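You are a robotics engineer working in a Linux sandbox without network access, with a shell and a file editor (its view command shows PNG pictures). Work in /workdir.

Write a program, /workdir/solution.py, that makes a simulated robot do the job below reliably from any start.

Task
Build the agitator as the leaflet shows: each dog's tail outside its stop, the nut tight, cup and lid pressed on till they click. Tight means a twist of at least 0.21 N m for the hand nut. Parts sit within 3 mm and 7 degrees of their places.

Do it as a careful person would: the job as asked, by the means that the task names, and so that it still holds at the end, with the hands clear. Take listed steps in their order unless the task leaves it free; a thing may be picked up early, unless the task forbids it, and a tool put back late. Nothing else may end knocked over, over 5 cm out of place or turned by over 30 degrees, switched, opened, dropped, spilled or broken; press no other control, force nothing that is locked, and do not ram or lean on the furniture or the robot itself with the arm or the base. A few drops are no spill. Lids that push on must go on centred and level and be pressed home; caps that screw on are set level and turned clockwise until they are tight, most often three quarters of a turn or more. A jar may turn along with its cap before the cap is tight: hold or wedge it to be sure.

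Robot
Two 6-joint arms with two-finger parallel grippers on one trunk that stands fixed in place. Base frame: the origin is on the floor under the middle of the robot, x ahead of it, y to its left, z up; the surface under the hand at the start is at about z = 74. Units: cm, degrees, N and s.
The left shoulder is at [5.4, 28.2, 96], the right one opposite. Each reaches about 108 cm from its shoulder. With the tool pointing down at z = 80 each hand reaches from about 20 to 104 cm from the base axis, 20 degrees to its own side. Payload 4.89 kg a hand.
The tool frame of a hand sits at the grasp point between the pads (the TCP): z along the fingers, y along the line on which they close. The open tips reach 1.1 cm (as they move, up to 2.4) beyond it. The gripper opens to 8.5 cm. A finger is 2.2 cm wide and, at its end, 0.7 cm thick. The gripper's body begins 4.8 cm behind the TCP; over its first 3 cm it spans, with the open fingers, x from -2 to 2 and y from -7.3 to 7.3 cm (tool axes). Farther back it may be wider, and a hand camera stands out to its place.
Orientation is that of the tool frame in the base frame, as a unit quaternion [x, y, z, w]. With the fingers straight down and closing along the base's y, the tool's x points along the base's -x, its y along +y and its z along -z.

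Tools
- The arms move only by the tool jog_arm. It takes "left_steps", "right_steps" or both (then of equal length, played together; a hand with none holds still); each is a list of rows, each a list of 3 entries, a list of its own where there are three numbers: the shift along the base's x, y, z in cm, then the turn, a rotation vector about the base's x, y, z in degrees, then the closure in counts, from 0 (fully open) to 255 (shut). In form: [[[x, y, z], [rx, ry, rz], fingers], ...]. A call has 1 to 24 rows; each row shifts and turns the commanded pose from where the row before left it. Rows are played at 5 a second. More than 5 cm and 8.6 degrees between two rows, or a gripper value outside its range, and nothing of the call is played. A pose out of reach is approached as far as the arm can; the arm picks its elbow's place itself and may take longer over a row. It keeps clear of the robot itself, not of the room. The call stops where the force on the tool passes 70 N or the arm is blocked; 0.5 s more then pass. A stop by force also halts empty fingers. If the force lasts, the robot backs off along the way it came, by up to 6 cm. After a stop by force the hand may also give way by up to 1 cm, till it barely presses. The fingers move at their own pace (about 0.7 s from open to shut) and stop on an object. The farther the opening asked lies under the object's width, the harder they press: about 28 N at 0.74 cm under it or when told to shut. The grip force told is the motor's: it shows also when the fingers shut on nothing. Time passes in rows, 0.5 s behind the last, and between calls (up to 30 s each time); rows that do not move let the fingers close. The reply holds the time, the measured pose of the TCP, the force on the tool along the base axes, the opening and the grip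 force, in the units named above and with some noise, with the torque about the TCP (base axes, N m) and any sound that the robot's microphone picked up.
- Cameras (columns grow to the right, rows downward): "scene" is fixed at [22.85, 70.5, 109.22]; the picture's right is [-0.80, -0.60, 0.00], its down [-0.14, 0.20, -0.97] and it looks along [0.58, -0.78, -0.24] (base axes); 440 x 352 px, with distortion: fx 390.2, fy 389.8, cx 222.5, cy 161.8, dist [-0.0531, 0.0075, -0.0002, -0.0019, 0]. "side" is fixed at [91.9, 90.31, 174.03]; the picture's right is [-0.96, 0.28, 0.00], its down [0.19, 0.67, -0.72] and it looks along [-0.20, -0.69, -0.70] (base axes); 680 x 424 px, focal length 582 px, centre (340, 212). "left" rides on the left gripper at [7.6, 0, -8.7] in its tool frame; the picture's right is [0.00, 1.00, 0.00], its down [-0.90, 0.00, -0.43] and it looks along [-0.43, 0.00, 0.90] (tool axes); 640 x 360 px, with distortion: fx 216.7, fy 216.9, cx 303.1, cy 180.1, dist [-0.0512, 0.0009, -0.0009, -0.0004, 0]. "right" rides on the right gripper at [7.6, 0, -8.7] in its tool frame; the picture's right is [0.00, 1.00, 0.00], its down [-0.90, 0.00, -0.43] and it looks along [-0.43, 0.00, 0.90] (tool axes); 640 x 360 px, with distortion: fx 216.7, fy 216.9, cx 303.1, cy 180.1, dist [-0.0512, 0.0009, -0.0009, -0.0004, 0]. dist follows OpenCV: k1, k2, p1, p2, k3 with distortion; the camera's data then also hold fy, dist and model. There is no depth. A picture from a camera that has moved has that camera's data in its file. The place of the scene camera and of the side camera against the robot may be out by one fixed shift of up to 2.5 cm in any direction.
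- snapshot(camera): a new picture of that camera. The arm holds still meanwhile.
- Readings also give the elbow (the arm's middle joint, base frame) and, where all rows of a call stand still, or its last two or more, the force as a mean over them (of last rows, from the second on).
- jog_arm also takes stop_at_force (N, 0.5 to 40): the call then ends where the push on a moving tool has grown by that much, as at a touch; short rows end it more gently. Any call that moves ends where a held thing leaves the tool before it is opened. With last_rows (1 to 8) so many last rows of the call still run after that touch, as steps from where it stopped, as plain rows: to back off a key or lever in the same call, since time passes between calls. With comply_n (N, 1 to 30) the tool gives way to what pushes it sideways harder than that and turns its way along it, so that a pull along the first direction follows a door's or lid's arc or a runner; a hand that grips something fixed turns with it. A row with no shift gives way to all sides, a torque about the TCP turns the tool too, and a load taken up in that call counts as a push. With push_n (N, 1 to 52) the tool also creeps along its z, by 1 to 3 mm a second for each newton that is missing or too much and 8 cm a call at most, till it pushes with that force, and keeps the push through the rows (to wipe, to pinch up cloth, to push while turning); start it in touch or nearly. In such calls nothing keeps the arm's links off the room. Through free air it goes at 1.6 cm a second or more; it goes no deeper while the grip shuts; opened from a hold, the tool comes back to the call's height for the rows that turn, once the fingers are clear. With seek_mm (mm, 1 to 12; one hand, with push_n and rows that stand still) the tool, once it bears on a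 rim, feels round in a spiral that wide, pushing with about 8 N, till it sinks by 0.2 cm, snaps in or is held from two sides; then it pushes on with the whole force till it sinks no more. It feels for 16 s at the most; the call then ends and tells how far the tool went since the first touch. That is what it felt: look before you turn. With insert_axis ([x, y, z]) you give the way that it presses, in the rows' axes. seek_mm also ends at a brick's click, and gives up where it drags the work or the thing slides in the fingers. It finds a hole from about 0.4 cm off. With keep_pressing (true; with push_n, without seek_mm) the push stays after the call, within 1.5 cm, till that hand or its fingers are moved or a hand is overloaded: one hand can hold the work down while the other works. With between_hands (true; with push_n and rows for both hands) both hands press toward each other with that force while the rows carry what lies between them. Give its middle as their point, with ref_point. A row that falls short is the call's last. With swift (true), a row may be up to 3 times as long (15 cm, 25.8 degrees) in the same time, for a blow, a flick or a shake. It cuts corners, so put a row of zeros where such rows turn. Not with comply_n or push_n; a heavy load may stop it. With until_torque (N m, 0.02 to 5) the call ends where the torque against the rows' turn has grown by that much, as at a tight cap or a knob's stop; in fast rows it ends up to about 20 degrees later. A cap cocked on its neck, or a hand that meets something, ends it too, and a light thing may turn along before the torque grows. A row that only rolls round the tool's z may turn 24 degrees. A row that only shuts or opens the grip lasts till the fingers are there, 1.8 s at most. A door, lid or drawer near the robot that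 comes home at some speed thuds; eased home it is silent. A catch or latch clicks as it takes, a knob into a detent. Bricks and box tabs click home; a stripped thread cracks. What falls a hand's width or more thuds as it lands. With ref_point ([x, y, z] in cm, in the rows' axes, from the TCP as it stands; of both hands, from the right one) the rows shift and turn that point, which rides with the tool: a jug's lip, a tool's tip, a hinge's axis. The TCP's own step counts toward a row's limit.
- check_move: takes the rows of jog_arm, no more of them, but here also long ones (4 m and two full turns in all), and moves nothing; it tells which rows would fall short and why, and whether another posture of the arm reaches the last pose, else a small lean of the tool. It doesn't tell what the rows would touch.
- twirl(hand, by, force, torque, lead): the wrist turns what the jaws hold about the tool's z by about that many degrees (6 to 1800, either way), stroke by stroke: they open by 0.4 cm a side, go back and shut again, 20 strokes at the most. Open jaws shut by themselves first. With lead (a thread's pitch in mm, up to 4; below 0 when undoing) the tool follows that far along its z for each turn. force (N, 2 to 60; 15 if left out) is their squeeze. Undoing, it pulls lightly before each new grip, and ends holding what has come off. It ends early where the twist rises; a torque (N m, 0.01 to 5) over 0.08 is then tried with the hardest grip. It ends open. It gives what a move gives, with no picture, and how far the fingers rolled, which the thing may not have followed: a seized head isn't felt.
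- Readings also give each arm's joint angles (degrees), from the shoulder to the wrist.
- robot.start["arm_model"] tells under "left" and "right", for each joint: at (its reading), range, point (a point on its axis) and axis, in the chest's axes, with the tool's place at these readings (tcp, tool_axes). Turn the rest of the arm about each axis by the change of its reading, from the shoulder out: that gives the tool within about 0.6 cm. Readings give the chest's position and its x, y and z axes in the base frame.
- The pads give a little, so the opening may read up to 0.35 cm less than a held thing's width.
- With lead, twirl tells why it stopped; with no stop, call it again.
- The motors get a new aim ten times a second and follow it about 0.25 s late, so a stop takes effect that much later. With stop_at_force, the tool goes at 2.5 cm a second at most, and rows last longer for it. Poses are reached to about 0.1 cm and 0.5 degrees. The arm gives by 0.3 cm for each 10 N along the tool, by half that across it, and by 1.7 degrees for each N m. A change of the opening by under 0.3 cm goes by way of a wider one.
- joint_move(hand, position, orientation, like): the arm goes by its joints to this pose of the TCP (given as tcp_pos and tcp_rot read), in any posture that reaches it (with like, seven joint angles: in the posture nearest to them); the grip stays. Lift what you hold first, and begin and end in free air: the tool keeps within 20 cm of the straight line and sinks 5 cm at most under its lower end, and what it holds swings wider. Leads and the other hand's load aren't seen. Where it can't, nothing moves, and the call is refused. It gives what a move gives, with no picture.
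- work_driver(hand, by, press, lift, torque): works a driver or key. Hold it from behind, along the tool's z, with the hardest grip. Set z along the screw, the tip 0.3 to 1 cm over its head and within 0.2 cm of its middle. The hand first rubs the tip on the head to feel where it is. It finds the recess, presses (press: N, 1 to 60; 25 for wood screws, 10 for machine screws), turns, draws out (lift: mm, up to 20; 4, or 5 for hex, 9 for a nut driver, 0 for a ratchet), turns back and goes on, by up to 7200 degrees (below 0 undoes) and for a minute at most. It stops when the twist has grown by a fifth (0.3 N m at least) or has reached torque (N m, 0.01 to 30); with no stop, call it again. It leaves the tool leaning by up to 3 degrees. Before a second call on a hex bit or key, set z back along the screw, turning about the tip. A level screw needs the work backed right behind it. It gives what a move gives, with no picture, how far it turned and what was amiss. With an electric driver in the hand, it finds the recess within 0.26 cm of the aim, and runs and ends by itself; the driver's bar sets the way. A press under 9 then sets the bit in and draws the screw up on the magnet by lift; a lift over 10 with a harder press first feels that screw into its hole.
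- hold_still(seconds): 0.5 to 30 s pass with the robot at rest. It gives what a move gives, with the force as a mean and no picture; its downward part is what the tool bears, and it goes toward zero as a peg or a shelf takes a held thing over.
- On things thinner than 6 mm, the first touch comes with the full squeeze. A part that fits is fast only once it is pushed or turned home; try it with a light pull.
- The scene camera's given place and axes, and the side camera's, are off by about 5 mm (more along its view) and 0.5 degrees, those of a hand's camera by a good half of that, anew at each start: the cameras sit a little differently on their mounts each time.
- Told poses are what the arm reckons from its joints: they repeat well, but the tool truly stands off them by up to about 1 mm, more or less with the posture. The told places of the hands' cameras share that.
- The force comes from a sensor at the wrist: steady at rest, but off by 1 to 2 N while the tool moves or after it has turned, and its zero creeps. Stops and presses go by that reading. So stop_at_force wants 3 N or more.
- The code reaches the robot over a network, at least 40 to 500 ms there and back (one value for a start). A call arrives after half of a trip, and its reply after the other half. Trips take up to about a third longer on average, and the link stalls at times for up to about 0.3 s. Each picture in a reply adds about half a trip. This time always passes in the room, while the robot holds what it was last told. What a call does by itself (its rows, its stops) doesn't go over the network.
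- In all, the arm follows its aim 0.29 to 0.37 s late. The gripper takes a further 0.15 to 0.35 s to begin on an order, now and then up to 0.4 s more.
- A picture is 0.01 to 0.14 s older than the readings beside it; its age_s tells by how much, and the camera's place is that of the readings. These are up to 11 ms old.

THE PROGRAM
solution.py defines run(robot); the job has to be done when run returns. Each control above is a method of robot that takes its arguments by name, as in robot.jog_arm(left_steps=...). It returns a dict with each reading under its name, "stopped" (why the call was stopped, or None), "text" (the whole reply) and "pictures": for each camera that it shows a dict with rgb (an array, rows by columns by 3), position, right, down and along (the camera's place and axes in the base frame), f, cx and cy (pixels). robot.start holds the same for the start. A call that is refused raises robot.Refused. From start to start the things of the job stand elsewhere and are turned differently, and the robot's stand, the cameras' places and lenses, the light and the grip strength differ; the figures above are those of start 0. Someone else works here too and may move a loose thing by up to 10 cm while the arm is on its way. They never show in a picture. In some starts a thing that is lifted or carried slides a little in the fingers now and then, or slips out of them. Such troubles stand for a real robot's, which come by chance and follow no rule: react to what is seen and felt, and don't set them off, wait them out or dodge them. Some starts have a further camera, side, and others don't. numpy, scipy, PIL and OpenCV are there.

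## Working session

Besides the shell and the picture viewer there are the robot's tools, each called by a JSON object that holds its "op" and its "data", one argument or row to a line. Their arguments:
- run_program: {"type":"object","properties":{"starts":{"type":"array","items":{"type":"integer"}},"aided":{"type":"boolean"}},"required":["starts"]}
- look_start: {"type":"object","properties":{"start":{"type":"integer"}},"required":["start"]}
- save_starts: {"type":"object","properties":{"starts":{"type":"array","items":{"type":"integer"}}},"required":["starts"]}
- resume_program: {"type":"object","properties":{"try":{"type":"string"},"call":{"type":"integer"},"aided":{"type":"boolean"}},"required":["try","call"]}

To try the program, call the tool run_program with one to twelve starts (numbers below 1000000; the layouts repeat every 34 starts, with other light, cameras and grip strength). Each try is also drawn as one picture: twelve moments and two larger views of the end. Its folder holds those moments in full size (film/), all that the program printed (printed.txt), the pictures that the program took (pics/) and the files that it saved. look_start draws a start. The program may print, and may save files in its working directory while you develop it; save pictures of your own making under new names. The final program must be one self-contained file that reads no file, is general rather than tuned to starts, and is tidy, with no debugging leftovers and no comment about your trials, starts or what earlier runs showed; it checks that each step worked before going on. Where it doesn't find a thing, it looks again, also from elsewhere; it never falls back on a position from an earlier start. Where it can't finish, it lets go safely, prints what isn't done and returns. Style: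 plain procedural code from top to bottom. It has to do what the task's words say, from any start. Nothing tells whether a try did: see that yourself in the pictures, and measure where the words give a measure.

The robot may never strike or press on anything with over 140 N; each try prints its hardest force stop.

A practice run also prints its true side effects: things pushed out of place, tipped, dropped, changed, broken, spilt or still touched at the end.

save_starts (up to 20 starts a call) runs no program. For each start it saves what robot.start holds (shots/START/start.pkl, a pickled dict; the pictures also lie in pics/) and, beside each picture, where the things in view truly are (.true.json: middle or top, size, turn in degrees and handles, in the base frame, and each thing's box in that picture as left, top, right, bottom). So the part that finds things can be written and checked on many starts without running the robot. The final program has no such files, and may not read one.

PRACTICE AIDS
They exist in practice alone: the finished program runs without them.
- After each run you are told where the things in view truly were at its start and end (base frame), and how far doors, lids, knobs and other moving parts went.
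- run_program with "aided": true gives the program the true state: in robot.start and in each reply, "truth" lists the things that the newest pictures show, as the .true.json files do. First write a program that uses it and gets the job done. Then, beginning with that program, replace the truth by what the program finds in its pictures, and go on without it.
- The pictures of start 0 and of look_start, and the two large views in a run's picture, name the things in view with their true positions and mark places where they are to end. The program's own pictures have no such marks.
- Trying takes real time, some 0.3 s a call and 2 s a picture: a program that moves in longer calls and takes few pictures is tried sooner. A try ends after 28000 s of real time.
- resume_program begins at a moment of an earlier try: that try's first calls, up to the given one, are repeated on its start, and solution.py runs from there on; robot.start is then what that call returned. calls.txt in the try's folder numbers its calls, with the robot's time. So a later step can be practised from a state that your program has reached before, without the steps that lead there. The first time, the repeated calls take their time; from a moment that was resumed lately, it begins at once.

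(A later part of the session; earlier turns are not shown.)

```bash
cd /workdir; cat src/f_steps.py; cat dev/dbg.py; cat dev/r.py; cat dev/build.py
```

```text
# ---------------------------------------------------------------- taking and placing a part

ON_BOARD = (0.5, 0.5, 0.02, 0, 0, 5)


def grasp_of(plan):
    part, way = plan["part"], plan["way"]
    heading = plan["pick"] if way.heading is None else yaw_of(part["rot"]) + way.heading
    return grasp_pose(way, plan["lean"], part["pos"], heading, tilt_of(part["rot"]))


def grip(plan):
    """Comes in the last bit, shuts the fingers on the part and notes how it is held."""
    part, hand, way = plan["part"], plan["hand"], plan["way"]
    position, rotation = grasp_of(plan)
    out = way_out(rotation, part["rot"])
    settle(hand, position + 2.2 * out, rotation, 0.07, 2)
    shift(hand, ((position - tool_pose(hand)[0]) @ out) * out, 0.3, stop_at_force=6)
    if (tool_pose(hand)[0] - position) @ out > 0.3:
        shift(hand, 4 * out)
        raise Trouble(f"the fingers met something over the {part['kind']}")
    set_opening(hand, -1)
    if abs(opening(hand) - way.width) > way.slack:
        set_opening(hand, way.width + way.gap)
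        shift(hand, 4 * out)
        raise Trouble(f"the fingers did not get the {part['kind']}")
    now, axes = tool_pose(hand)
    part["pos"] = part["pos"] + ((now - position) @ axes[:, 1]) * axes[:, 1]
    part.update(grip=(now + (fingertip(way.width) - 0.4) * axes[:, 2] - part["pos"]) @ part["rot"],
                width=opening(hand), home=(now, axes, out))
    note_held(hand, part)
    state["gripped"] = state["held"][2:]


def pick(plan):
    """Looks at the part twice on the way in, grips it and lifts it a little."""
    part, hand = plan["part"], plan["hand"]
    ask_opening(hand, plan["way"].width + plan["way"].gap)
    position, rotation = grasp_of(plan)
    out = way_out(rotation, part["rot"])
    travel(hand, position + 6 * out, rotation)
    views = [look(hand)]
    if follow(views[0], [part], NEARBY, ON_BOARD)[0] < 0.3:
        raise Trouble(f"the {part['kind']} is not where it was")
    position, rotation = grasp_of(plan)
    move(hand, [(position + 2.2 * out, rotation)])
    views.append(look(hand))
    fit(views, [[part]], (0.5, 0.5, 0.1, 0, 0, 5), (2, 1.5))
    if agreement(views[1], [part])[0] < 0.25:
        raise Trouble(f"the {part['kind']} is not where it was")
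    grip(plan)
    shift(hand, 1.0 * UP, 0.5)


def watch_held(view):
    """Finds how the part lies in the fingers: near to how it was gripped, unless it has clearly slid."""
    hand, part = state["held"][:2]
    position, axes = tool_pose(hand)
    part["pos"], part["rot"] = position + axes @ state["gripped"][0], axes @ state["gripped"][1]
    if part["kind"] == "dog":
        fit([view], [[part]], (0.1, 0.1, 0.03, 1, 1, 2))
        note_held(hand, part)
        return
    if part["kind"] == "nut":
        spread, freedom = (0.15, 0.04, 0, 1, 3, 0), (0.1, 0.1, 0.03, 1, 1, 0)
    else:
        spread, freedom = (0.25, 0.03, 0.45, 1, 4, 3), (0.1, 0.1, 0.1, 1.5, 1.5, 3)
    level = turn_z(yaw_of(axes @ FLIP))
    slides = np.random.default_rng(0).normal(size=(6000, 6)) * np.linspace(0.3, 1.5, 6000)[:, None] * spread
    slid = follow(view, [part], np.hstack([slides[:, :3] @ level.T, slides[:, 3:] @ level.T]), freedom, 4, 0.05)[1]
    note_held(hand, part)
    if slid:
        state["gripped"] = state["held"][2:]


def carry(position, rotation):
    """Takes the held part to a pose of the tool, low over the board and rising only where it has to."""
    hand, part, offset, held_axes = state["held"]
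    radius, half, base = radius_of(part["kind"]), top_of(part["kind"]) / 2, the("base")["pos"]
    middle = offset + half * held_axes[:, 2]
    now, axes = tool_pose(hand)
    start, end = now + axes @ middle, position + rotation @ middle
    keep_out = radius_of("base") + radius + 0.5
    over_base = flat_distance(end, base) < keep_out or start[2] > state["board"] + 9
    poses, height = [], start[2]
    for place, axes in between(hand, (start, axes), (np.array([*end[:2], height]), rotation), 2.8):
        if flat_distance(place, base) < keep_out and over_base:
            height = max(height, free_height() + half)
        elif flat_distance(place, base) < keep_out and poses:
            place = base + (place - base) * keep_out / flat_distance(place, base)
        upright, tipped = abs(axes[2] @ held_axes[:, 2]), np.linalg.norm(axes[:2] @ held_axes[:, 2])
        size, depth = np.hypot(radius, half * tipped), half * upright + radius * tipped
        for place[2] in np.arange(height, height + 40, 0.5):
            pose = within_reach(hand, place - axes @ middle, axes), axes
            load = [*pose[0] + axes @ middle + (size - depth) * UP, size]
            if clearance(np.vstack([placed_balls(hand, *pose, part["width"]), load]), standing()) > 0.9:
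                break
        height = place[2]
        if poses and pose[0][2] > poses[-1][0][2] + 0.1:
            poses.append((np.array([*poses[-1][0][:2], pose[0][2]]), poses[-1][1]))
        poses.append(pose)
    move(hand, poses + [(position, rotation)])


def let_go(hand):
    state["held"] = None
    set_opening(hand, opening(hand) + LET_GO)


def set_down(position, rotation, out):
    hand = state["held"][0]
    carry(position + 2 * UP, rotation)
    shift(hand, -2.5 * UP, 0.15, stop_at_force=4)
    let_go(hand)
    shift(hand, 5 * out, 1.0)


def relay(plan):
    """Takes a part to another place on the board."""
    if not plan:
        raise Trouble("the part is out of reach")
    spot, _, tilt = plan["place"]
    position, rotation = grasp_pose(plan["way"], plan["lean"], spot, plan["put"], tilt)
    pick(plan)
    set_down(position, rotation, way_out(rotation, tilt))
    plan["part"].update(plan["rest"])


def aim(part, pin, height, aside=(0, 0, 0)):
    """The tool's pose that stands the held part upright at a height over its seat."""
    _, _, offset, held_axes = state["held"]
    spot, yaw = target_of(part["kind"], pin, height)
    now = yaw_of(part["rot"])
    axes = turn_z(now if yaw is None else now + wrap(yaw - now, 360 if part["kind"] == "dog" else 90)) @ held_axes.T
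    return spot + aside - axes @ offset, axes


def check_both(hand, part):
    view = check_base(hand)
    if part["kind"] == "dog":
        fit([view], [[the("cam")]], (0.05, 0.05, 0.03, 0, 0, 2), (2, 1.5, 1.5))
    watch_held(view)


def height_of(part):
    return part["pos"][2] - the("base")["pos"][2]


def lower(hand, part, height, stride, force):
    return shift(hand, (height - height_of(part)) * UP, stride, stop_at_force=force)


def bring(plan):
    """Carries the held part over its seat."""
    part, hand, pin, kind = plan["part"], plan["hand"], plan["target"], plan["part"]["kind"]
    spot = target_of(kind, pin, max(ENTRY[kind], STUD_TOP) + 1.5)[0]
    carry(*grasp_pose(plan["way"], plan["lean"], spot, plan["put"]))
    if kind == "dog" and abs(opening(hand) - part["width"]) > 0.021:
        raise Trouble("the dog has turned in the fingers")
    check_both(hand, part)
    move(hand, [aim(part, pin, height_of(part))], 1.0)
    if lower(hand, part, ENTRY[kind] + 0.5, 0.5, 6):
        raise Trouble(f"the {kind} met something on its way down")


def insert(plan):
    """Lowers the held part into its seat; where it stands on the edge, it tries again a little aside."""
    part, hand, pin, kind = plan["part"], plan["hand"], plan["target"], plan["part"]["kind"]
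    inside = ENTRY[kind] - min(0.8, ENTRY[kind] - RELEASE[kind] - 0.2)
    stretch = turn_z(yaw_of(tool_pose(hand)[1] @ FLIP)) * [1 + abs(plan["lean"]) / 40, 1, 1]
    for attempt in range(16):
        if attempt % 4 == 0:
            check_both(hand, part)
        aside = 0.055 * np.sqrt(attempt) * stretch @ turn_z(137.5 * attempt)[:, 0]
        settle(hand, *aim(part, pin, ENTRY[kind] + 0.4, aside), 0.04 if kind == "dog" else 0.06)
        lower(hand, part, inside - 0.25, 0.1, 5)
        if height_of(part) < inside:
            break
        shift(hand, (ENTRY[kind] + 0.4 - height_of(part)) * UP)
    else:
        raise Trouble(f"the {kind} does not go on")
    if height_of(part) > RELEASE[kind] + 0.7:
        check_base(hand)
    for _ in range(3):
        if height_of(part) > RELEASE[kind] + 0.7:
            lower(hand, part, RELEASE[kind] + 0.5, 0.4, 4)
    if height_of(part) > RELEASE[kind]:
        lower(hand, part, RELEASE[kind] - 0.5, 0.1, 4)


def put_in_seat(part, pin):
    """Notes a part as lying in its seat; the nut lies higher until it is screwed down."""
    kind = part["kind"]
    spot, yaw = target_of(kind, pin, RELEASE[kind] if kind == "nut" else SEAT[kind])
    part.update(pos=spot, rot=turn_z(yaw or 0.0), place="built")


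def is_seated(views, part):
    """Whether the views show a part where it has been noted; a dog may be turned on its pin."""
    trial = dict(part)
    if part["kind"] == "dog":
        swings = np.outer(np.arange(-24, 25, 2), [0, 0, 0, 0, 0, 1.0])
        displace([trial], swings[scan(views, [trial], swings).argmax()])
    fit(views, [[trial]], (0.15, 0.15, 0.1, 0, 0, 5))
    return merit(views, [trial]) > (0.38 if part["kind"] == "dog" else 0.3) and np.linalg.norm(trial["pos"] - part["pos"]) < 0.3 \
        and (part["kind"] != "cam" or abs(wrap(yaw_of(trial["rot"]) - yaw_of(part["rot"]))) < 6)


def get_plan(parts, planner):
    """A planner's plan for one of the parts; a part that lies awkwardly is first stood in a better place."""
    plan = planner([part for part in parts if part["rot"][2, 2] > 0.999] or parts)
    part = plan["part"] if plan else parts[0]
    leaning = part["rot"][2, 2] <= 0.999
    if not plan or plan["cost"] > 50 or leaning:
        detour = plan_relay(part, part["kind"], planner, WAYS[part["kind"]])
        if detour and (not plan or detour["cost"] < plan["cost"] or leaning):
            relay(detour)
            plan = planner([part])
    if not plan:
        raise Trouble(f"the {part['kind']} is out of reach")
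    return plan


def tip_over(plan):
    """Pinches a dog with the fingers leaning far back, leans them forward and sets it down on its next side."""
    dog, hand = plan["part"], plan["hand"]
    spot, rotation = dog["pos"], turn_z(yaw_of(dog["rot"]))
    pick(plan)
    position, axes = tool_pose(hand)
    pivot = dog["pos"] + (0.6 if dog["kind"] == "lying dog" else DOG_HEIGHT / 2) * UP
    spins = [turn(-angle * axes[:, 1]) for angle in np.linspace(0, TIP_TO - TIP_FROM, 13)]
    move(hand, [(pivot + UP + spin @ (position - pivot), spin @ axes) for spin in spins])
    shift(hand, -2.7 * UP, 0.12, stop_at_force=3)
    let_go(hand)
    shift(hand, 4 * UP, 1.0)
    dog.update(pos=spot, rot=rotation, place="table",
               kind="dog" if dog["kind"] == "lying dog" else "lying dog")


def ready_dogs():
    """Looks closely at the loose dogs; while none of them stands upright, it tips one over."""
    for _ in range(4):
        for dog in loose("dog"):
            if not dog.get("inspected"):
                inspect(dog)
        dogs = loose("dog")
        if not dogs or any(dog["kind"] == "dog" for dog in dogs):
            return
        plan = get_plan(dogs, plan_tipping)
        while plan["part"]["kind"] != "dog":
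            tip_over(plan)
        plan["part"]["inspected"] = False
    raise Trouble("a dog does not stand up")


def stand_up(part):
    """Stands a fallen part upright; one whose top is out of reach is first laid down another way."""
    kind = own_kind(part["kind"])
    if "upturned " + kind not in WAYS:
        raise Trouble(f"the {kind} lies upside down")
    if not plan_righting([part]):
        part.update(described_as(part, "upturned " + kind))
        relay(plan_relay(part, "lying " + kind, plan_righting, WAYS[part["kind"]]))
    part.update(described_as(part, kind))
    relay(plan_relay(part, kind, plan_mounting, WAYS[kind]))


def clear_stray(outline):
    """Takes a dog that lies astray on the cam, with this outline, back to the board."""
    middle = outline.mean(0)
    dog = new_thing("stray dog", [*middle[:2], the("base")["pos"][2] + SEAT["dog"]])
    places = {key: (spot, range(0, 360, 45), np.eye(3)) for key, spot in enumerate(free_spots(dog, 3.0))}
    plan = cheapest(plan_grasps(dog, places, stray_ways(outline - middle)).values())
    if not plan:
        raise Trouble("there is no room to grip the dog on the cam")
    position, rotation = grasp_of(plan)
    ask_opening(plan["hand"], plan["way"].width + plan["way"].gap)
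    travel(plan["hand"], position + 3 * UP, rotation)
    grip(plan)
    shift(plan["hand"], 2.5 * UP, 0.5)
    set_down(*grasp_pose(plan["way"], plan["lean"], places[plan["target"]][0], plan["put"]), UP)


def mount(kind):
    """Takes one part of a kind from the board to its seat."""
    if kind == "dog":
        ready_dogs()
    parts = [part for part in loose(kind) if part["kind"] == kind]
    if not parts:
        raise Trouble(f"no {kind} is to be seen on the board")
    plan = get_plan(parts, plan_mounting)
    part, hand = plan["part"], plan["hand"]
    pick(plan)
    bring(plan)
    insert(plan)
    let_go(hand)
    shift(hand, 5 * UP)
    view = check_base(hand)
    put_in_seat(part, plan["target"])
    if not is_seated([view], part) and not is_seated([look_into()], part):
        part["place"] = "table"
        raise Trouble(f"the {kind} does not show in its seat")


def crooked_dog():
    """Looks at the dogs from above; returns how far the worst one is turned from its place, the dog and its pin."""
    view, cam, errors = look_into(), the("cam"), []
    fit([view], [[cam]], (0.05, 0.05, 0.03, 0, 0, 2), (2, 1.5, 1.5))
    for pin in range(4):
        spot, yaw = target_of("dog", pin, SEAT["dog"])
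        dog = min(standing("dog"), key=lambda dog: flat_distance(dog["pos"], spot))
        put_in_seat(dog, pin)
        follow(view, [dog], np.outer(np.arange(-24, 25, 2), [0, 0, 0, 0, 0, 1.0]), (0.08, 0.08, 0.03, 0, 0, 8))
        errors.append((abs(wrap(yaw_of(dog["rot"]) - yaw)), pin, dog))
    return max(errors)


def straighten_dogs():
    """Turns each dog on its pin until its tail lies where it belongs, outside its stop."""
    for _ in range(6):
        error, pin, dog = crooked_dog()
        if error < 4.5:
            return
        options = [(found[0] + abs(lean), hand, way, lean)
                   for hand, way, lean in itertools.product(state["hands"], WAYS["dog"], LEANS)
                   for found in [best_heading(hand, way, lean, place_of(dog), standing(but=dog))]
                   if found]
        if not options:
            break
        _, hand, way, lean = min(options)
        plan = dict(part=dog, hand=hand, way=way, lean=lean)
        ask_opening(hand, way.width + LET_GO + 0.1)
        position, rotation = grasp_of(plan)
        travel(hand, position + 3 * UP, rotation)
        check_base(hand)
        grip(plan)
        move(hand, [aim(dog, pin, height_of(dog))])
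        let_go(hand)
        put_in_seat(dog, pin)
        shift(hand, 5 * UP)
    raise Trouble("a dog stays crooked")


# ---------------------------------------------------------------- tightening and pressing

SWING, NUT_GRIP, NUT_HEIGHT = 50, WAYS["nut"][0], 1.5


def stroke(hand, lean, angle, pace, limit):
    """Turns the nut clockwise once, pressing the base onto the board; returns the twist that it took (N m)."""
    spot = target_of("nut", 0, SEAT["nut"] + 0.1)[0]
    position, rotation = grasp_pose(NUT_GRIP, lean, spot, outward(hand, spot) + angle / 2)
    move(hand, [(position + 0.3 * UP, rotation)])
    settle(hand, position, rotation, 0.08, 2)
    set_opening(hand, -1)
    if abs(opening(hand) - NUT_GRIP.width) > 0.3:
        raise Trouble("the fingers did not get the nut")
    stopped = play(hand, [(np.zeros(3), -pace * UP)] * int(angle / pace), push_n=6, until_torque=limit,
                   ref_point=(spot + 0.8 * UP - position).tolist())
    loaded = state["reading"][hand + "_ft_torque"][2]
    set_opening(hand, NUT_GRIP.width + 0.8)
    return limit if stopped else loaded - state["reading"][hand + "_ft_torque"][2]


def tighten():
    """Runs the nut down in long strokes and tightens it in short, slow ones."""
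    spot = target_of("nut", 0, SEAT["nut"])[0]
    hand, lean = upright_hand(spot + 6 * UP, SWING)
    ask_opening(hand, NUT_GRIP.width + 1.4)
    position, rotation = grasp_pose(NUT_GRIP, lean, spot, outward(hand, spot) + SWING)
    travel(hand, position + 4 * UP, rotation)
    check_base(hand)
    position += (the("base")["pos"] - spot) * [1, 1, 0]
    settle(hand, position + 3 * UP, rotation, 0.08, 2)
    if shift(hand, -2.7 * UP, 0.3, stop_at_force=5):
        raise Trouble("the fingers met something over the nut")
    twist, tight = 0.0, 0
    for _ in range(60):
        if twist < 0.12 and not tight:
            twist = stroke(hand, lean, 2 * SWING, 7.2, 0.25)
        else:
            twist = stroke(hand, lean, 30, 2, 0.4)
            tight += twist > 0.23
        if tight == 3:
            break
    shift(hand, 5 * UP)
    the("nut")["pos"][2] = the("base")["pos"][2] + SEAT["nut"]
    if tight < 3:
        raise Trouble("the nut does not get tight")
    hand, height = touch(SEAT["nut"] + NUT_HEIGHT, 1.3)
    shift(hand, 3 * UP)
    if height > SEAT["nut"] + NUT_HEIGHT + 0.3:
        raise Trouble("the nut is stiff but not down")


def press_home(kind, height):
    """Presses on the middle of the cup or the lid, a little harder each time, until it clicks."""
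    if "snap" in state["heard"]:
        return
    hand, _ = touch(SEAT[kind] + height, 1.3)
    for _ in range(12):
        if "snap" not in state["heard"]:
            shift(hand, -0.3 * UP)
    shift(hand, 6 * UP, 1.0)
    if "snap" not in state["heard"]:
        raise Trouble(f"the {kind} does not click")


# ================= practice hooks (never part of the final program)
import pickle, time, base64, zlib
LOG=open('log.txt','w'); D=dict(n=0,pic=0,truth=None,t0=time.time(),ims=[])
def log(*a):
    t=state.get('reading',{}).get('time_s',0)
    LOG.write(f"[{D['n']:3d} {t:6.1f}] "+' '.join(str(np.round(x,2).tolist()) if isinstance(x,(np.ndarray,float,np.floating)) else str(x) for x in a)+'\n'); LOG.flush()
def say(*a):
    log(*a); print(D['n'],*[np.round(x,2).tolist() if isinstance(x,(np.ndarray,float,np.floating)) else x for x in a])
class Proxy:
    def __init__(s,r): s.r=r; s.start=r.start; s.Refused=r.Refused
    def __getattr__(s,name):
        def f(**k):
            r=getattr(s.r,name)(**k); D['n']+=1; D['sound']=D.get('sound',[])+([r['heard']] if r.get('heard') else [])
            if r.get('truth'): D['truth']=r['truth']
            h=k.get('hand') or ('left' if 'left_steps' in k else 'right' if 'right_steps' in k else None)
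            if h and h+'_tcp_pos' in r:
                rows=k.get(h+'_steps'); opts={a:b for a,b in k.items() if not a.endswith('steps')}
                d=np.sum([x[0] for x in rows],0) if rows else ''; a=np.sum([x[1] for x in rows],0) if rows else ''
                extra={a:b for a,b in r.items() if not a.startswith(('left','right','chest','time_s','stopped','text','pictures','truth'))}
                state['reading']=r
                log('  ',name,h[0],len(rows or []),d,np.round(a,1) if rows else '',rows[-1][2] if rows else '',opts or '','->',r[h+'_tcp_pos'],'F',r[h+'_wrist_force'],'T',r[h+'_ft_torque'],'w',r[h+'_gripper_width'],r[h+'_gripper_force'],('STOP '+r['stopped']) if r['stopped'] else '',extra or '')
                if name!='jog_arm' or 'seek_mm' in k: log(r['text'])
            return r
        return f
def true_pose(t):
    c=[from_truth(x) for x in D['truth'] or [] if NAMES.get(x['name'])==own_kind(t['kind'])]
    if not c: return None
    return min(c,key=lambda x:np.linalg.norm(x['pos']-t['pos']))
def vs_truth(t):
    x=true_pose(t)
    return '' if x is None else f" err {np.round(t['pos']-x['pos'],2).tolist()} {wrap(yaw_of(t['rot'])-yaw_of(x['rot']),360 if t['kind']=='dog' else 90):.1f} tilt {x['tilt']}"
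_look=look
def look(hand):
    v=_look(hand); v['truth']=D['truth']; D['pic']+=1; v['id']=f"{D['pic']:03d}"
    keep={k:state[k] for k in('things','camera_error','board','held','gripped','middle','forward','hands') if k in state}
    pickle.dump(dict(pic=v['lens'],hand=hand,tool=v['tool'],width=v['width'],state=keep,truth=D['truth'],call=D['n']),open(f"v{v['id']}.pkl",'wb'))
    log('look',v['id'],hand,'noise',v['noise'],'mount',(v['pos']-v['tool'][0])@v['tool'][1])
    return v
def report(views,groups,before):
    for g,(p,r) in zip(groups,before):
        t=g[0]; log('fit',views[-1].get('id'),t['kind'],t['place'],'by',t['pos']-p,np.round(turn_vector(t['rot']@r.T),1),'at',t['pos'],np.round(turn_vector(t['rot']@turn_z(-yaw_of(t['rot'])))[:2],1),round(yaw_of(t['rot']),1),'agree',np.array(agreement(views[-1],g)),vs_truth(t))
    v=views[-1]; v.setdefault('groups',[]); v['groups']+=[g for g in groups if not any(g[0] is x[0] for x in v['groups'])]
    if 'id' in v: cv2.imwrite(f"o{v['id']}.jpg",draw_view(v,v['groups'],sc=2,text=v['id']),[1,90])
_fit=fit; _follow=follow
def fit(views,groups,freedom,*a,**k):
    before=[(g[0]['pos'].copy(),g[0]['rot'].copy()) for g in groups]; _fit(views,groups,freedom,*a,**k)
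    if not D.get('quiet'): report(views,groups,before)
def follow(view,group,*a,**k):
    before=[(group[0]['pos'].copy(),group[0]['rot'].copy())]; q=D.get('quiet'); D['quiet']=1; r=_follow(view,group,*a,**k); D['quiet']=q
    if not q: report([view],[group],before)
    return r
def checkpoint(tag):
    keep={k:v for k,v in state.items() if k not in('robot','balls','views')}
    pickle.dump(dict(state=keep,call=D['n'],step=D.get('step')),open(f'ck_{tag}.pkl','wb')); log('CHECKPOINT',tag)
def restore(robot,blob):
    c=pickle.loads(zlib.decompress(base64.b64decode(blob))); state.update(c['state']); D['n']=c['call']; D['step']=c.get('step')
    state.update(robot=Proxy(robot),balls={})
    state['reading']=robot.start if 'left_tcp_pos' in robot.start else state['reading']; D['truth']=robot.start.get('truth')
    for i,t in enumerate(state['things']): t.setdefault('name',100+i)

def wrapf(name,before=None,after=None):
    f=globals()[name]
    def g(*a,**k):
        if before: before(*a,**k)
        r=f(*a,**k)
        if after: after(r,*a,**k)
        return r
    globals()[name]=g
def quiet(name):
    f=globals()[name]
    def g(*a,**k):
        q=D.get('quiet'); D['quiet']=1
        try: return f(*a,**k)
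        finally: D['quiet']=q
    globals()[name]=g
for n in ('identify','find_base','calibrate','find_leaflet','find_parts'): quiet(n)
def brief(p): return f"{p['hand'][0]}{p['lean']}{'T' if p['lean']==-50 else 'p' if p['way'].aside and p['way'].width>2 else ''}/{p['cost']:.0f}{'R' if 'spot' in p else ''}"
D['line']=[]
def note(x): D['line'].append(x); log('NOTE',x)
def flush():
    if D['line']: _print(' '.join(D['line'])); D['line']=[]
_print=print
def print(*a):
    log('PRINT',*a); D['line'].append('['+' '.join(a).replace('the ','').replace(' out of fingers','')+']')
wrapf('do_step',lambda kind,count:(D.update(step=STEPS.index((kind,count))),checkpoint(kind+str(count)),note(f"| {D['n']}:{kind}")))
wrapf('pick',lambda p:(log('PLAN',{a:b for a,b in p.items() if a!='part'}),note(brief(p))),lambda r,p:D.update(grip=state['reading'][p['hand']+'_gripper_force'],low=0))
wrapf('lower',lambda h,p,z,*a:D.update(low=D.get('low',0)+(a[-1]==5)))
wrapf('insert',None,lambda r,p:note(f"x{D['low']} {height_of(p['part'])-RELEASE[p['part']['kind']]:+.2f}"))
_merit=merit
def merit(views,group):
    D['merit']=_merit(views,group); return D['merit']
wrapf('is_seated',None,lambda r,views,part:(log('SEATED',r,part['kind'],'merit',D['merit'],vs_truth(part)),note(f"m{D['merit']:.2f}{'' if r else '!'}")))
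wrapf('crooked_dog',None,lambda r:note(f"crook{r[0]:.1f}"))
def after_identify(r,views,part,kinds):
    if len(views)==1:
        v=views[0]; t=true_pose(part); log('IDENT',v['id'],part['kind'],r,part['pos'],round(yaw_of(part['rot'])),'up',part['rot'][:,2],vs_truth(part)); (r<.45 or part['kind']!='dog' or (t and t['tilt'])) and note(f"i{part['kind'][0]}{r:.2f}"+(f"({t['tilt']})" if t and t['tilt'] else ''))
        cv2.imwrite(f"o{v['id']}.jpg",draw_view(v,[[part]],sc=2,text=v['id']),[1,90])
wrapf('identify',None,after_identify)
wrapf('rim_brightness',None,lambda r,view,dog:(log('HOLE',view['id'],(true_pose(dog) or {}).get('tilt'),dog['pos'],yaw_of(dog['rot']),'ratio',r),r<0.8 and note(f'h{r:.2f}')))
def rel(p):
    part=p['part']; e=part['pos']-target_of(part['kind'],p['target'],0)[0]; h=yaw_of(tool_pose(p['hand'])[1]@FLIP)
    log('REL',part['kind'],brief(p),p['way'].heading,'tries',D['low'],'hand frame',(e@turn_z(h))[:2],'part frame',(e@part['rot'])[:2])
wrapf('insert',None,lambda r,p:rel(p))
def odd(r,v):
    T={}
    for x in r:
        for t in x.get('truth') or []:
            if NAMES.get(t['name']) not in (None,'leaflet','base') and (t['tilt']>4 or not 74.85<t['foot_top_z'][0]<75.05) and t['foot_top_z'][0]<84: T[NAMES[t['name']],tuple(t['centre'])]=t['tilt']
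    if T: note('ODD'+str(T).replace(' ',''))
wrapf('survey',None,odd)
wrapf('stroke',None,lambda r,h,lean,angle,*a:(log('STROKE',h,lean,angle,r),D.setdefault('tw',[]).append((angle,r))))
wrapf('tighten',None,lambda r:note(f"grip {D.get('grip')} strokes {len(D['tw'])} "+','.join(f'{t:.2f}' for a,t in D['tw'] if a<50)))
wrapf('touch',None,lambda r,h,rad:note(f't{r[1]-h:+.2f}'))
wrapf('survey',lambda v:note(f"S{v}@{D['n']}"),lambda r,v:[log('FOUND',t['kind'],t['place'],t['pos'],round(yaw_of(t['rot']),1),'merit',merit(r,[t])) for t in state['things']]+[log('board',state['board'],'cam',*state['camera_error'].values(),'wall',*state['wall'])])
_run=run
def run(robot):
    D['truth']=robot.start.get('truth')
    try:
        if 'BLOB' in globals():
            restore(robot,BLOB); resumed()
        else: _run(Proxy(robot))
    finally:
        note(f"| end {D['n']} {state['reading']['time_s']:.0f}s {D.get('sound')}"); flush()

def resumed():
    left=list(itertools.dropwhile(lambda step: do_step(*step), STEPS[D['step']:D['step']+int(globals().get('COUNT',99))]))
    free_hand(); park(state['busy']); print('left',left)
# build.py [main.py [checkpoint.pkl]] : without arguments the clean program
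import sys,glob,base64,zlib,pickle
s=''.join(open(f).read() for f in sorted(glob.glob('/workdir/src/*.py')))
if len(sys.argv)>1:
    s+='\n\n'+open('/workdir/dev/draw.py').read()+open('/workdir/dev/dbg.py').read()
    if len(sys.argv)>2:
        b=open(sys.argv[2],'rb').read(); s+=f'\nBLOB={base64.b64encode(zlib.compress(b))!r}\n'; print('resume at call',pickle.loads(b)['call'])
    s+=open(sys.argv[1]).read()
open('/workdir/solution.py','w').write(s); compile(s,'solution.py','exec'); print(len(s.splitlines()),'lines')
```

```bash
cd /workdir; cat dev/fall.py dev/sv2.py dev/t32.py dev/st.py dev/x4.py dev/vl.py dev/draw.py dev/ed.py; ls dev; ls runs | tr '\n' ' '
```

```text
from vl import *
def last_views(run,s,n=24):
    fs=sorted(glob.glob(f'/workdir/runs/{run:03d}_start{s}/v*.pkl'))[-n:]
    return [VL(run,int(f[-7:-4]),start=s) for f in fs]
def truths(vs):
    T={}
    for v in vs:
        for t in v['truth'] or []:
            if t['name'] in NAMES: T[t['name'],tuple(np.round(t['centre'],0))]=t
    return list(T.values())
if __name__=='__main__':
  for s in (0,2,4,7,13,15):
    vs=last_views(22,s); T=truths(vs); b=[t for t in T if NAMES[t['name']]=='base'][0]
    if s==0: print(T[3])
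    print(s,' | '.join(f"{NAMES[t['name']]} r{flat_distance(t['centre'],b['centre']):.0f} t{t['tilt']} z{t['foot_top_z'][0]-74.9:.1f}-{t['foot_top_z'][1]-74.9:.1f}" for t in sorted(T,key=lambda t:t['name']) if NAMES[t['name']] not in('base','leaflet')))
from vl import *
import re
def surveys(runs):
    for r in runs:
        for d in sorted(glob.glob(f'/workdir/runs/{r:03d}_start*')):
            s=int(d.split('start')[1]); L=open(d+'/log.txt').read().splitlines()
            for i,l in enumerate(L):
                m=re.search(r'NOTE S(\d)@',l)
                if not m: continue
                ids=[]; after=None; found=False
                for l2 in L[i+1:]:
                    if 'NOTE S' in l2 and not found: break
                    m2=re.search(r'\] look (\d+)',l2)
                    if m2 and not found: ids.append(int(m2.group(1)))
                    elif m2: after=int(m2.group(1)); break
                    if '] FOUND' in l2: found=True
                if found and len(ids)>=12 and after: yield r,s,ids[:12],after
def load(r,s,ids,after):
    VL(r,after,start=s); err=state['camera_error']; board=state['board']; base=the('base')
    vs=[VL(r,ids[0],start=s)]; built=assembly(); state.update(camera_error=err,board=board)
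    if len(built)==1: built=[base]
    state['things']=built
    vs=[VL(r,i,False,start=s) for i in ids]
    T={}
    for v in vs:
        for t in v['truth'] or []:
            if t['name'] in NAMES: T[t['name'],tuple(np.round(t['centre'],0))]=t
    return vs,list(T.values())
if __name__=='__main__':
    S=list(surveys([20,23,24])); print(len(S),[(r,s,i[0]) for r,s,i,a in S])
from sv2 import *
part=int(sys.argv[1]); runs=eval(sys.argv[2]); ims=[]
_id=G['identify']; C=[]
def ident(views,p,kinds):
    m=_id(views,p,kinds); C.append((p,m)); return m
G['identify']=ident
for n,(r,s,ids,after) in enumerate(surveys(runs)):
    if n%2!=part or (r==20 and ids[0]>70): continue
    vs,T=load(r,s,ids,after); t0=time.time(); C.clear()
    find_base(vs, level_map(state["middle"], state["forward"], 35, 65))
    points = level_map(state["middle"], state["forward"], 35, 65)
    state["things"].append(find_leaflet(vs, points)); find_parts(vs,points)
    tr={};fa={};miss=[]
    for p,m in C:
        k=own_kind(p['kind'])
        if k=='rest': continue
        ok=any(NAMES[t['name']]==k and flat_distance(p['pos'],t['centre'])<1.5 for t in T)
        (tr if ok else fa).setdefault(k,[]).append(m)
    for t in T:
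        k=NAMES[t['name']]
        if k in('base','leaflet') or t['foot_top_z'][0]>80: continue
        if not [p for p in standing(k) if flat_distance(p['pos'],t['centre'])<1.5]: miss.append(f"{k}t{t['tilt']}")
    print(f"{r}/{s}/{ids[0]} {time.time()-t0:.0f}s dogs",' '.join(f'{m:.2f}' for m in sorted(tr.get('dog',[]))),'false',' '.join(f'{m:.2f}' for m in sorted(fa.get('dog',[]))[-2:]),
      '| min true',' '.join(f'{k}{max(v):.2f}' for k,v in tr.items() if k!='dog' and max(v)<.55),'max false',' '.join(f'{k}{max(v):.2f}' for k,v in fa.items() if k!='dog' and max(v)>.28),'MISS' if miss else '',*miss,flush=True)
from vl import *
import re
def drops(run=25):
    for d in sorted(glob.glob(f'/workdir/runs/{run:03d}_start*'),key=lambda d:int(d.split('start')[1])):
        s=int(d.split('start')[1])
        if s==7: continue
        for l in open(d+'/log.txt'):
            m=re.search(r'NOTE DROP (\w+) r\S+ v(\d+)(.*)',l)
            if m: yield s,int(m.group(2)),m.group(3)
def crop(v,centre,half=70,sc=2):
    img=v['lens']['rgb'][:,:,::-1].astype(np.float32); c=project(v,centre[None])[0]
    x0=int(np.clip(c[0]-half,0,640-2*half)); y0=int(np.clip(c[1]-half,0,360-2*half))
    img=img[y0:y0+2*half,x0:x0+2*half]; img=(255*np.clip(img/np.percentile(img,99.5),0,1)**.7).astype(np.uint8)
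    return cv2.resize(img,None,fx=sc,fy=sc,interpolation=cv2.INTER_CUBIC),(x0,y0)
if __name__=='__main__':
    ims=[]; last={}
    for s,i,txt in drops():
        v=VL(25,i,start=s); im,_=crop(v,the('base')['pos']+20*UP,70,1.5); cv2.putText(im,f'{s}/{i}',(3,14),0,.5,(0,255,255),1); ims.append(im)
    tile(ims,7,'/tmp/h.png')
import random
def around():
    top=the('base')['pos']+(free_height()-state['board']-4)*UP
    vs=[look_into()]
    for k in range(3):
        try: vs.append(look(go_over(top+5*turn_z(state['forward']+180+120*k)[:,0],15,standing())))
        except Trouble as t: print(str(t))
    return vs
def drop(kind):
    parts=[p for p in loose(kind) if p['kind']==kind]
    plan=get_plan(parts,plan_mounting); part,hand=plan['part'],plan['hand']; pick(plan)
    spot=target_of(kind,plan['target'],max(ENTRY[kind],STUD_TOP)+1.5)[0]
    r=random.choice([0.3,0.8,1.5,2.5]); spot=spot+r*turn_z(random.uniform(0,360))[:,0]
    carry(spot,plan['put']); let_go(hand); state['things']=[t for t in state['things'] if t is not part]
    shift(hand,2*UP); vs=around(); b=the('base')['pos']
    T=[t for t in vs[0]['truth'] if NAMES.get(t['name'])==kind]
    note(f"DROP {kind} r{r} v{vs[0]['id']} "+' '.join(f"(r{flat_distance(t['centre'],b):.1f} z{t['foot_top_z'][0]-b[2]:.1f} t{t['tilt']})" for t in T if flat_distance(t['centre'],b)<14))
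def run(robot):
    random.seed(int(robot.start['left_tcp_pos'][0]*100))
    n=random.choice([0,0,1,2]); keep=STEPS[:3+n]; STEPS[:]=keep
    global park
    _p=park; 
    try:
        D['truth']=robot.start.get('truth'); _run(Proxy(robot))
        for k in range(4-n):
            try: drop('dog')
            except Trouble as t:
                print(str(t)); free_hand(); survey(1)
    finally: flush()
# loads saved views for offline work
import sys; sys.path.insert(0,'/workdir/dev')
from off import *
G=load_src(); exec(open('/workdir/dev/draw.py').read(),G); globals().update(G)
def VL(run,i,setstate=True,start=''):
    d=pickle.load(open(sorted(glob.glob(f'/workdir/runs/{run:03d}_start{start}' if start!='' else f'/workdir/runs/{run:03d}_*'))[0]+f'/v{i:03d}.pkl','rb'))
    if setstate:
        state.update(d['state'])
        for k,t in enumerate(state['things']): t.setdefault('name',100+k)
    h=d['hand']; state['reading']={h+'_tcp_pos':d['tool'][0],h+'_tcp_rot':Rotation.from_matrix(d['tool'][1]).as_quat(),h+'_gripper_width':d['width']}
    v=make_view(d['pic'],h); v['truth']=d['truth']; v['id']=f'{run}/{i}'; return v
def desc(t): return f"{t['kind']} {t['pos'].round(2)} tilt {turn_vector(t['rot']@turn_z(-yaw_of(t['rot'])))[:2].round(1)} yaw {yaw_of(t['rot']):.1f}"
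def draw_view(view,groups,half=None,sc=3,mask=True,text=''):
    img=view['lens']['rgb'][:,:,::-1].astype(np.float32)
    us=[project(view,visible_edges(view,g)[0]) for g in groups]
    allu=np.vstack(us+[np.zeros((0,2))])
    x0,y0,w,h=0,0,640,360
    if half and len(allu):
        c=(allu.max(0)+allu.min(0))/2; x0=int(np.clip(c[0]-half,0,640-2*half)); y0=int(np.clip(c[1]-half,0,360-2*half)); w=h=2*half
    elif half: w=h=2*half
    img=img[y0:y0+h,x0:x0+w]; img=(255*np.clip(img/np.percentile(img,99.5),0,1)**.7).astype(np.uint8)
    img=cv2.resize(img,None,fx=sc,fy=sc,interpolation=cv2.INTER_CUBIC)
    if mask:
        m=cv2.resize(view['free'][y0:y0+h,x0:x0+w].astype(np.uint8),None,fx=sc,fy=sc,interpolation=cv2.INTER_NEAREST)
        cv2.drawContours(img,cv2.findContours(m,cv2.RETR_LIST,cv2.CHAIN_APPROX_SIMPLE)[0],-1,(0,160,160),1)
    for k,u in enumerate(us):
        for a in (u-[x0,y0]+.5)*sc-.5: cv2.circle(img,(int(round(a[0])),int(round(a[1]))),1,[(0,0,255),(0,255,0),(255,0,255)][k%3],-1)
    cv2.putText(img,text,(3,14),0,0.5,(0,255,255),1)
    return img
def tile(ims,cols,out):
    ims=list(ims)
    while len(ims)%cols: ims.append(ims[0]*0)
    cv2.imwrite(out,np.vstack([np.hstack(ims[r:r+cols]) for r in range(0,len(ims),cols)]))
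NAMES={'agitator base':'base','thrust ring':'ring','auger':'auger','dog cam':'cam','drive dog':'dog','retainer disc':'disc','hand nut':'nut','softener cup':'cup','cup lid':'lid','leaflet':'leaflet'}
def from_truth(t):
    k=NAMES.get(t['name'])
    if not k: return None
    p=np.array([*t['centre'][:2],t['foot_top_z'][0]]); y=t['yaw']
    if k=='dog': p=p+turn_z(y)@[-.17,-.57,0]; y+=67
    if k=='leaflet': y+=90; p=p+turn_z(y)@[-9.65,0,0]
    return dict(new_thing(k,p,y),tilt=t['tilt'])
A,B,C,P,E,F,G=[f'/workdir/src/{x}' for x in('a_model.py','b_vision.py','c_arm.py','d_plan.py','e_find.py','f_steps.py','g_run.py')]
def sub(f,a,b,n=1):
    s=open(f).read(); assert a in s,(f,a); open(f,'w').write(s.replace(a,b,n))
def setdef(f,name,text):
    import re
    s=open(f).read(); m=re.search(r'^def %s\(.*?(?=^\S|\Z)'%name,s[s.index('def %s('%name):].replace('def %s('%name,'def %s('%name,1),re.S|re.M)
    i=s.index('def %s('%name); j=i+4
    m=re.search(r'^\S',s[j:][s[j:].index('\n'):],re.M)
    end=len(s) if not m else j+s[j:].index('\n')+m.start()
    tail='\n\n\n' if m else '\n'
    open(f,'w').write(s[:i]+(text.strip('\n')+tail if text else '')+s[end:])
build.py
cal.py
dbg.py
dl.pkl
dr.pkl
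dr2.pkl
draw.py
ed.py
fall.py
held.py
ins.py
lg.sh
m1.py
m2.py
m3.py
m4.py
met.py
off.py
r.py
r1.py
rlib.py
short.py
sm.py
st.py
sv.py
sv2.py
t1.py
t10.py
t11.py
t12.py
t13.py
t14.py
t15.py
t16.py
t17.py
t18.py
t18b.py
t19.py
t2.py
t20.py
t21.py
t22.py
t23.py
t24.py
t25.py
t3.py
t30.py
t31.py
t32.py
t33.py
t34.py
t35.py
t36.py
t37.py
t4.py
t5.py
t6.py
t7.py
t8.py
t9.py
vl.py
walls.pkl
wid.py
x1.py
x2.py
x3.py
x4.py
xlib.py
002_start1 004_start0 005_start0 006_start0 007_start0 008_start3 009_start0 010_start0 011_start0 012_start0 013_start0 014_start0 015_start0 016_start0 017_start0 018_start1 018_start14 018_start18 018_start19 018_start22 018_start24 018_start27 018_start32 018_start5 018_start9 019_start1 019_start14 019_start18 019_start19 019_start24 019_start32 019_start5 019_start8 020_start1 020_start10 020_start11 020_start12 020_start14 020_start18 020_start2 020_start3 020_start32 020_start5 020_start6 020_start9 021_start1 022_start0 022_start13 022_start15 022_start2 022_start4 022_start7 023_start16 023_start17 023_start20 024_start112 024_start113 024_start114 024_start115 024_start116 024_start117 024_start118 024_start119 024_start120 024_start121 024_start122 024_start123 025_start0 025_start1 025_start10 025_start12 025_start13 025_start15 025_start2 025_start3 025_start4 025_start6 025_start7 025_start8 
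```

```bash
cd /workdir; cat dev/off.py; cp -r src src_refactor0; cd dev; python fall.py
```

```text
# offline helpers: loads the source pieces
import sys,pickle,glob,json,os,time
def load_src(*names):
    g={}
    for n in sorted(glob.glob('/workdir/src/*.py')):
        if names and os.path.basename(n)[0] not in names: continue
        exec(compile(open(n).read(),n,'exec'),g)
    return g
{'name': 'dog cam', 'centre': [75.7, -18.3, 75.7], 'size': [7.6, 7.6, 1.6], 'yaw': 174.0, 'tilt': 0, 'foot_top_z': [74.9, 76.5]}
0 auger r25 t91 z-1.9-10.9 | auger r25 t90 z-1.7-10.6 | lid r12 t176 z-0.4-3.0 | cam r16 t0 z0.0-1.6 | dog r15 t76 z-0.9-2.0 | dog r11 t90 z-0.4-1.5 | dog r18 t180 z0.0-1.8 | dog r14 t0 z0.0-1.8 | dog r12 t90 z-0.4-1.5 | nut r13 t180 z0.0-1.6 | disc r15 t0 z0.0-2.2 | cup r34 t90 z-1.1-10.6 | ring r19 t0 z0.0-0.9
2 auger r24 t76 z-2.0-10.7 | lid r19 t0 z0.0-2.4 | cam r15 t0 z0.0-1.6 | dog r16 t90 z-0.9-1.6 | dog r13 t90 z-0.3-1.5 | dog r12 t90 z-0.3-1.5 | dog r18 t90 z-0.2-2.5 | nut r12 t2 z0.0-1.7 | disc r15 t0 z0.0-2.2 | cup r29 t90 z-0.7-10.2 | ring r12 t7 z-0.2-1.7
4 auger r40 t180 z0.0-9.7 | lid r20 t179 z-0.1-2.5 | cam r16 t0 z0.0-1.6 | dog r12 t87 z-0.5-2.0 | dog r20 t180 z0.0-1.8 | dog r12 t90 z-0.3-1.5 | dog r14 t90 z-0.9-1.6 | nut r7 t174 z0.7-2.7 | disc r13 t0 z0.0-2.2 | cup r22 t90 z-1.4-10.9 | ring r15 t0 z0.0-0.9
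7 auger r17 t1 z0.0-9.8 | lid r30 t180 z0.0-2.4 | cam r17 t0 z0.0-1.6 | dog r16 t90 z-0.9-1.6 | dog r19 t0 z0.0-1.8 | dog r14 t180 z0.0-1.8 | dog r35 t90 z-0.9-1.6 | nut r18 t180 z0.0-1.6 | disc r21 t173 z-0.4-2.8 | cup r28 t90 z-1.7-11.2 | ring r11 t9 z-0.2-1.9
13 auger r25 t75 z-1.9-10.6 | lid r10 t13 z-0.5-4.8 | cam r15 t0 z0.0-1.6 | dog r28 t0 z0.0-1.8 | dog r19 t180 z0.0-1.8 | dog r27 t90 z-0.3-1.5 | dog r33 t0 z0.0-1.8 | nut r12 t0 z0.0-1.6 | disc r13 t9 z-0.5-2.9 | cup r18 t7 z-0.2-9.8 | ring r16 t0 z0.0-0.9
15 auger r30 t88 z-2.2-11.1 | lid r14 t44 z-1.0-8.5 | cam r16 t0 z0.0-1.6 | dog r14 t90 z-0.9-1.6 | dog r15 t90 z-0.9-1.6 | dog r33 t0 z0.0-1.8 | dog r18 t90 z-0.9-1.6 | nut r15 t0 z0.0-1.6 | disc r14 t18 z-1.1-3.8 | cup r23 t0 z0.0-8.5 | ring r10 t8 z0.1-2.0
```

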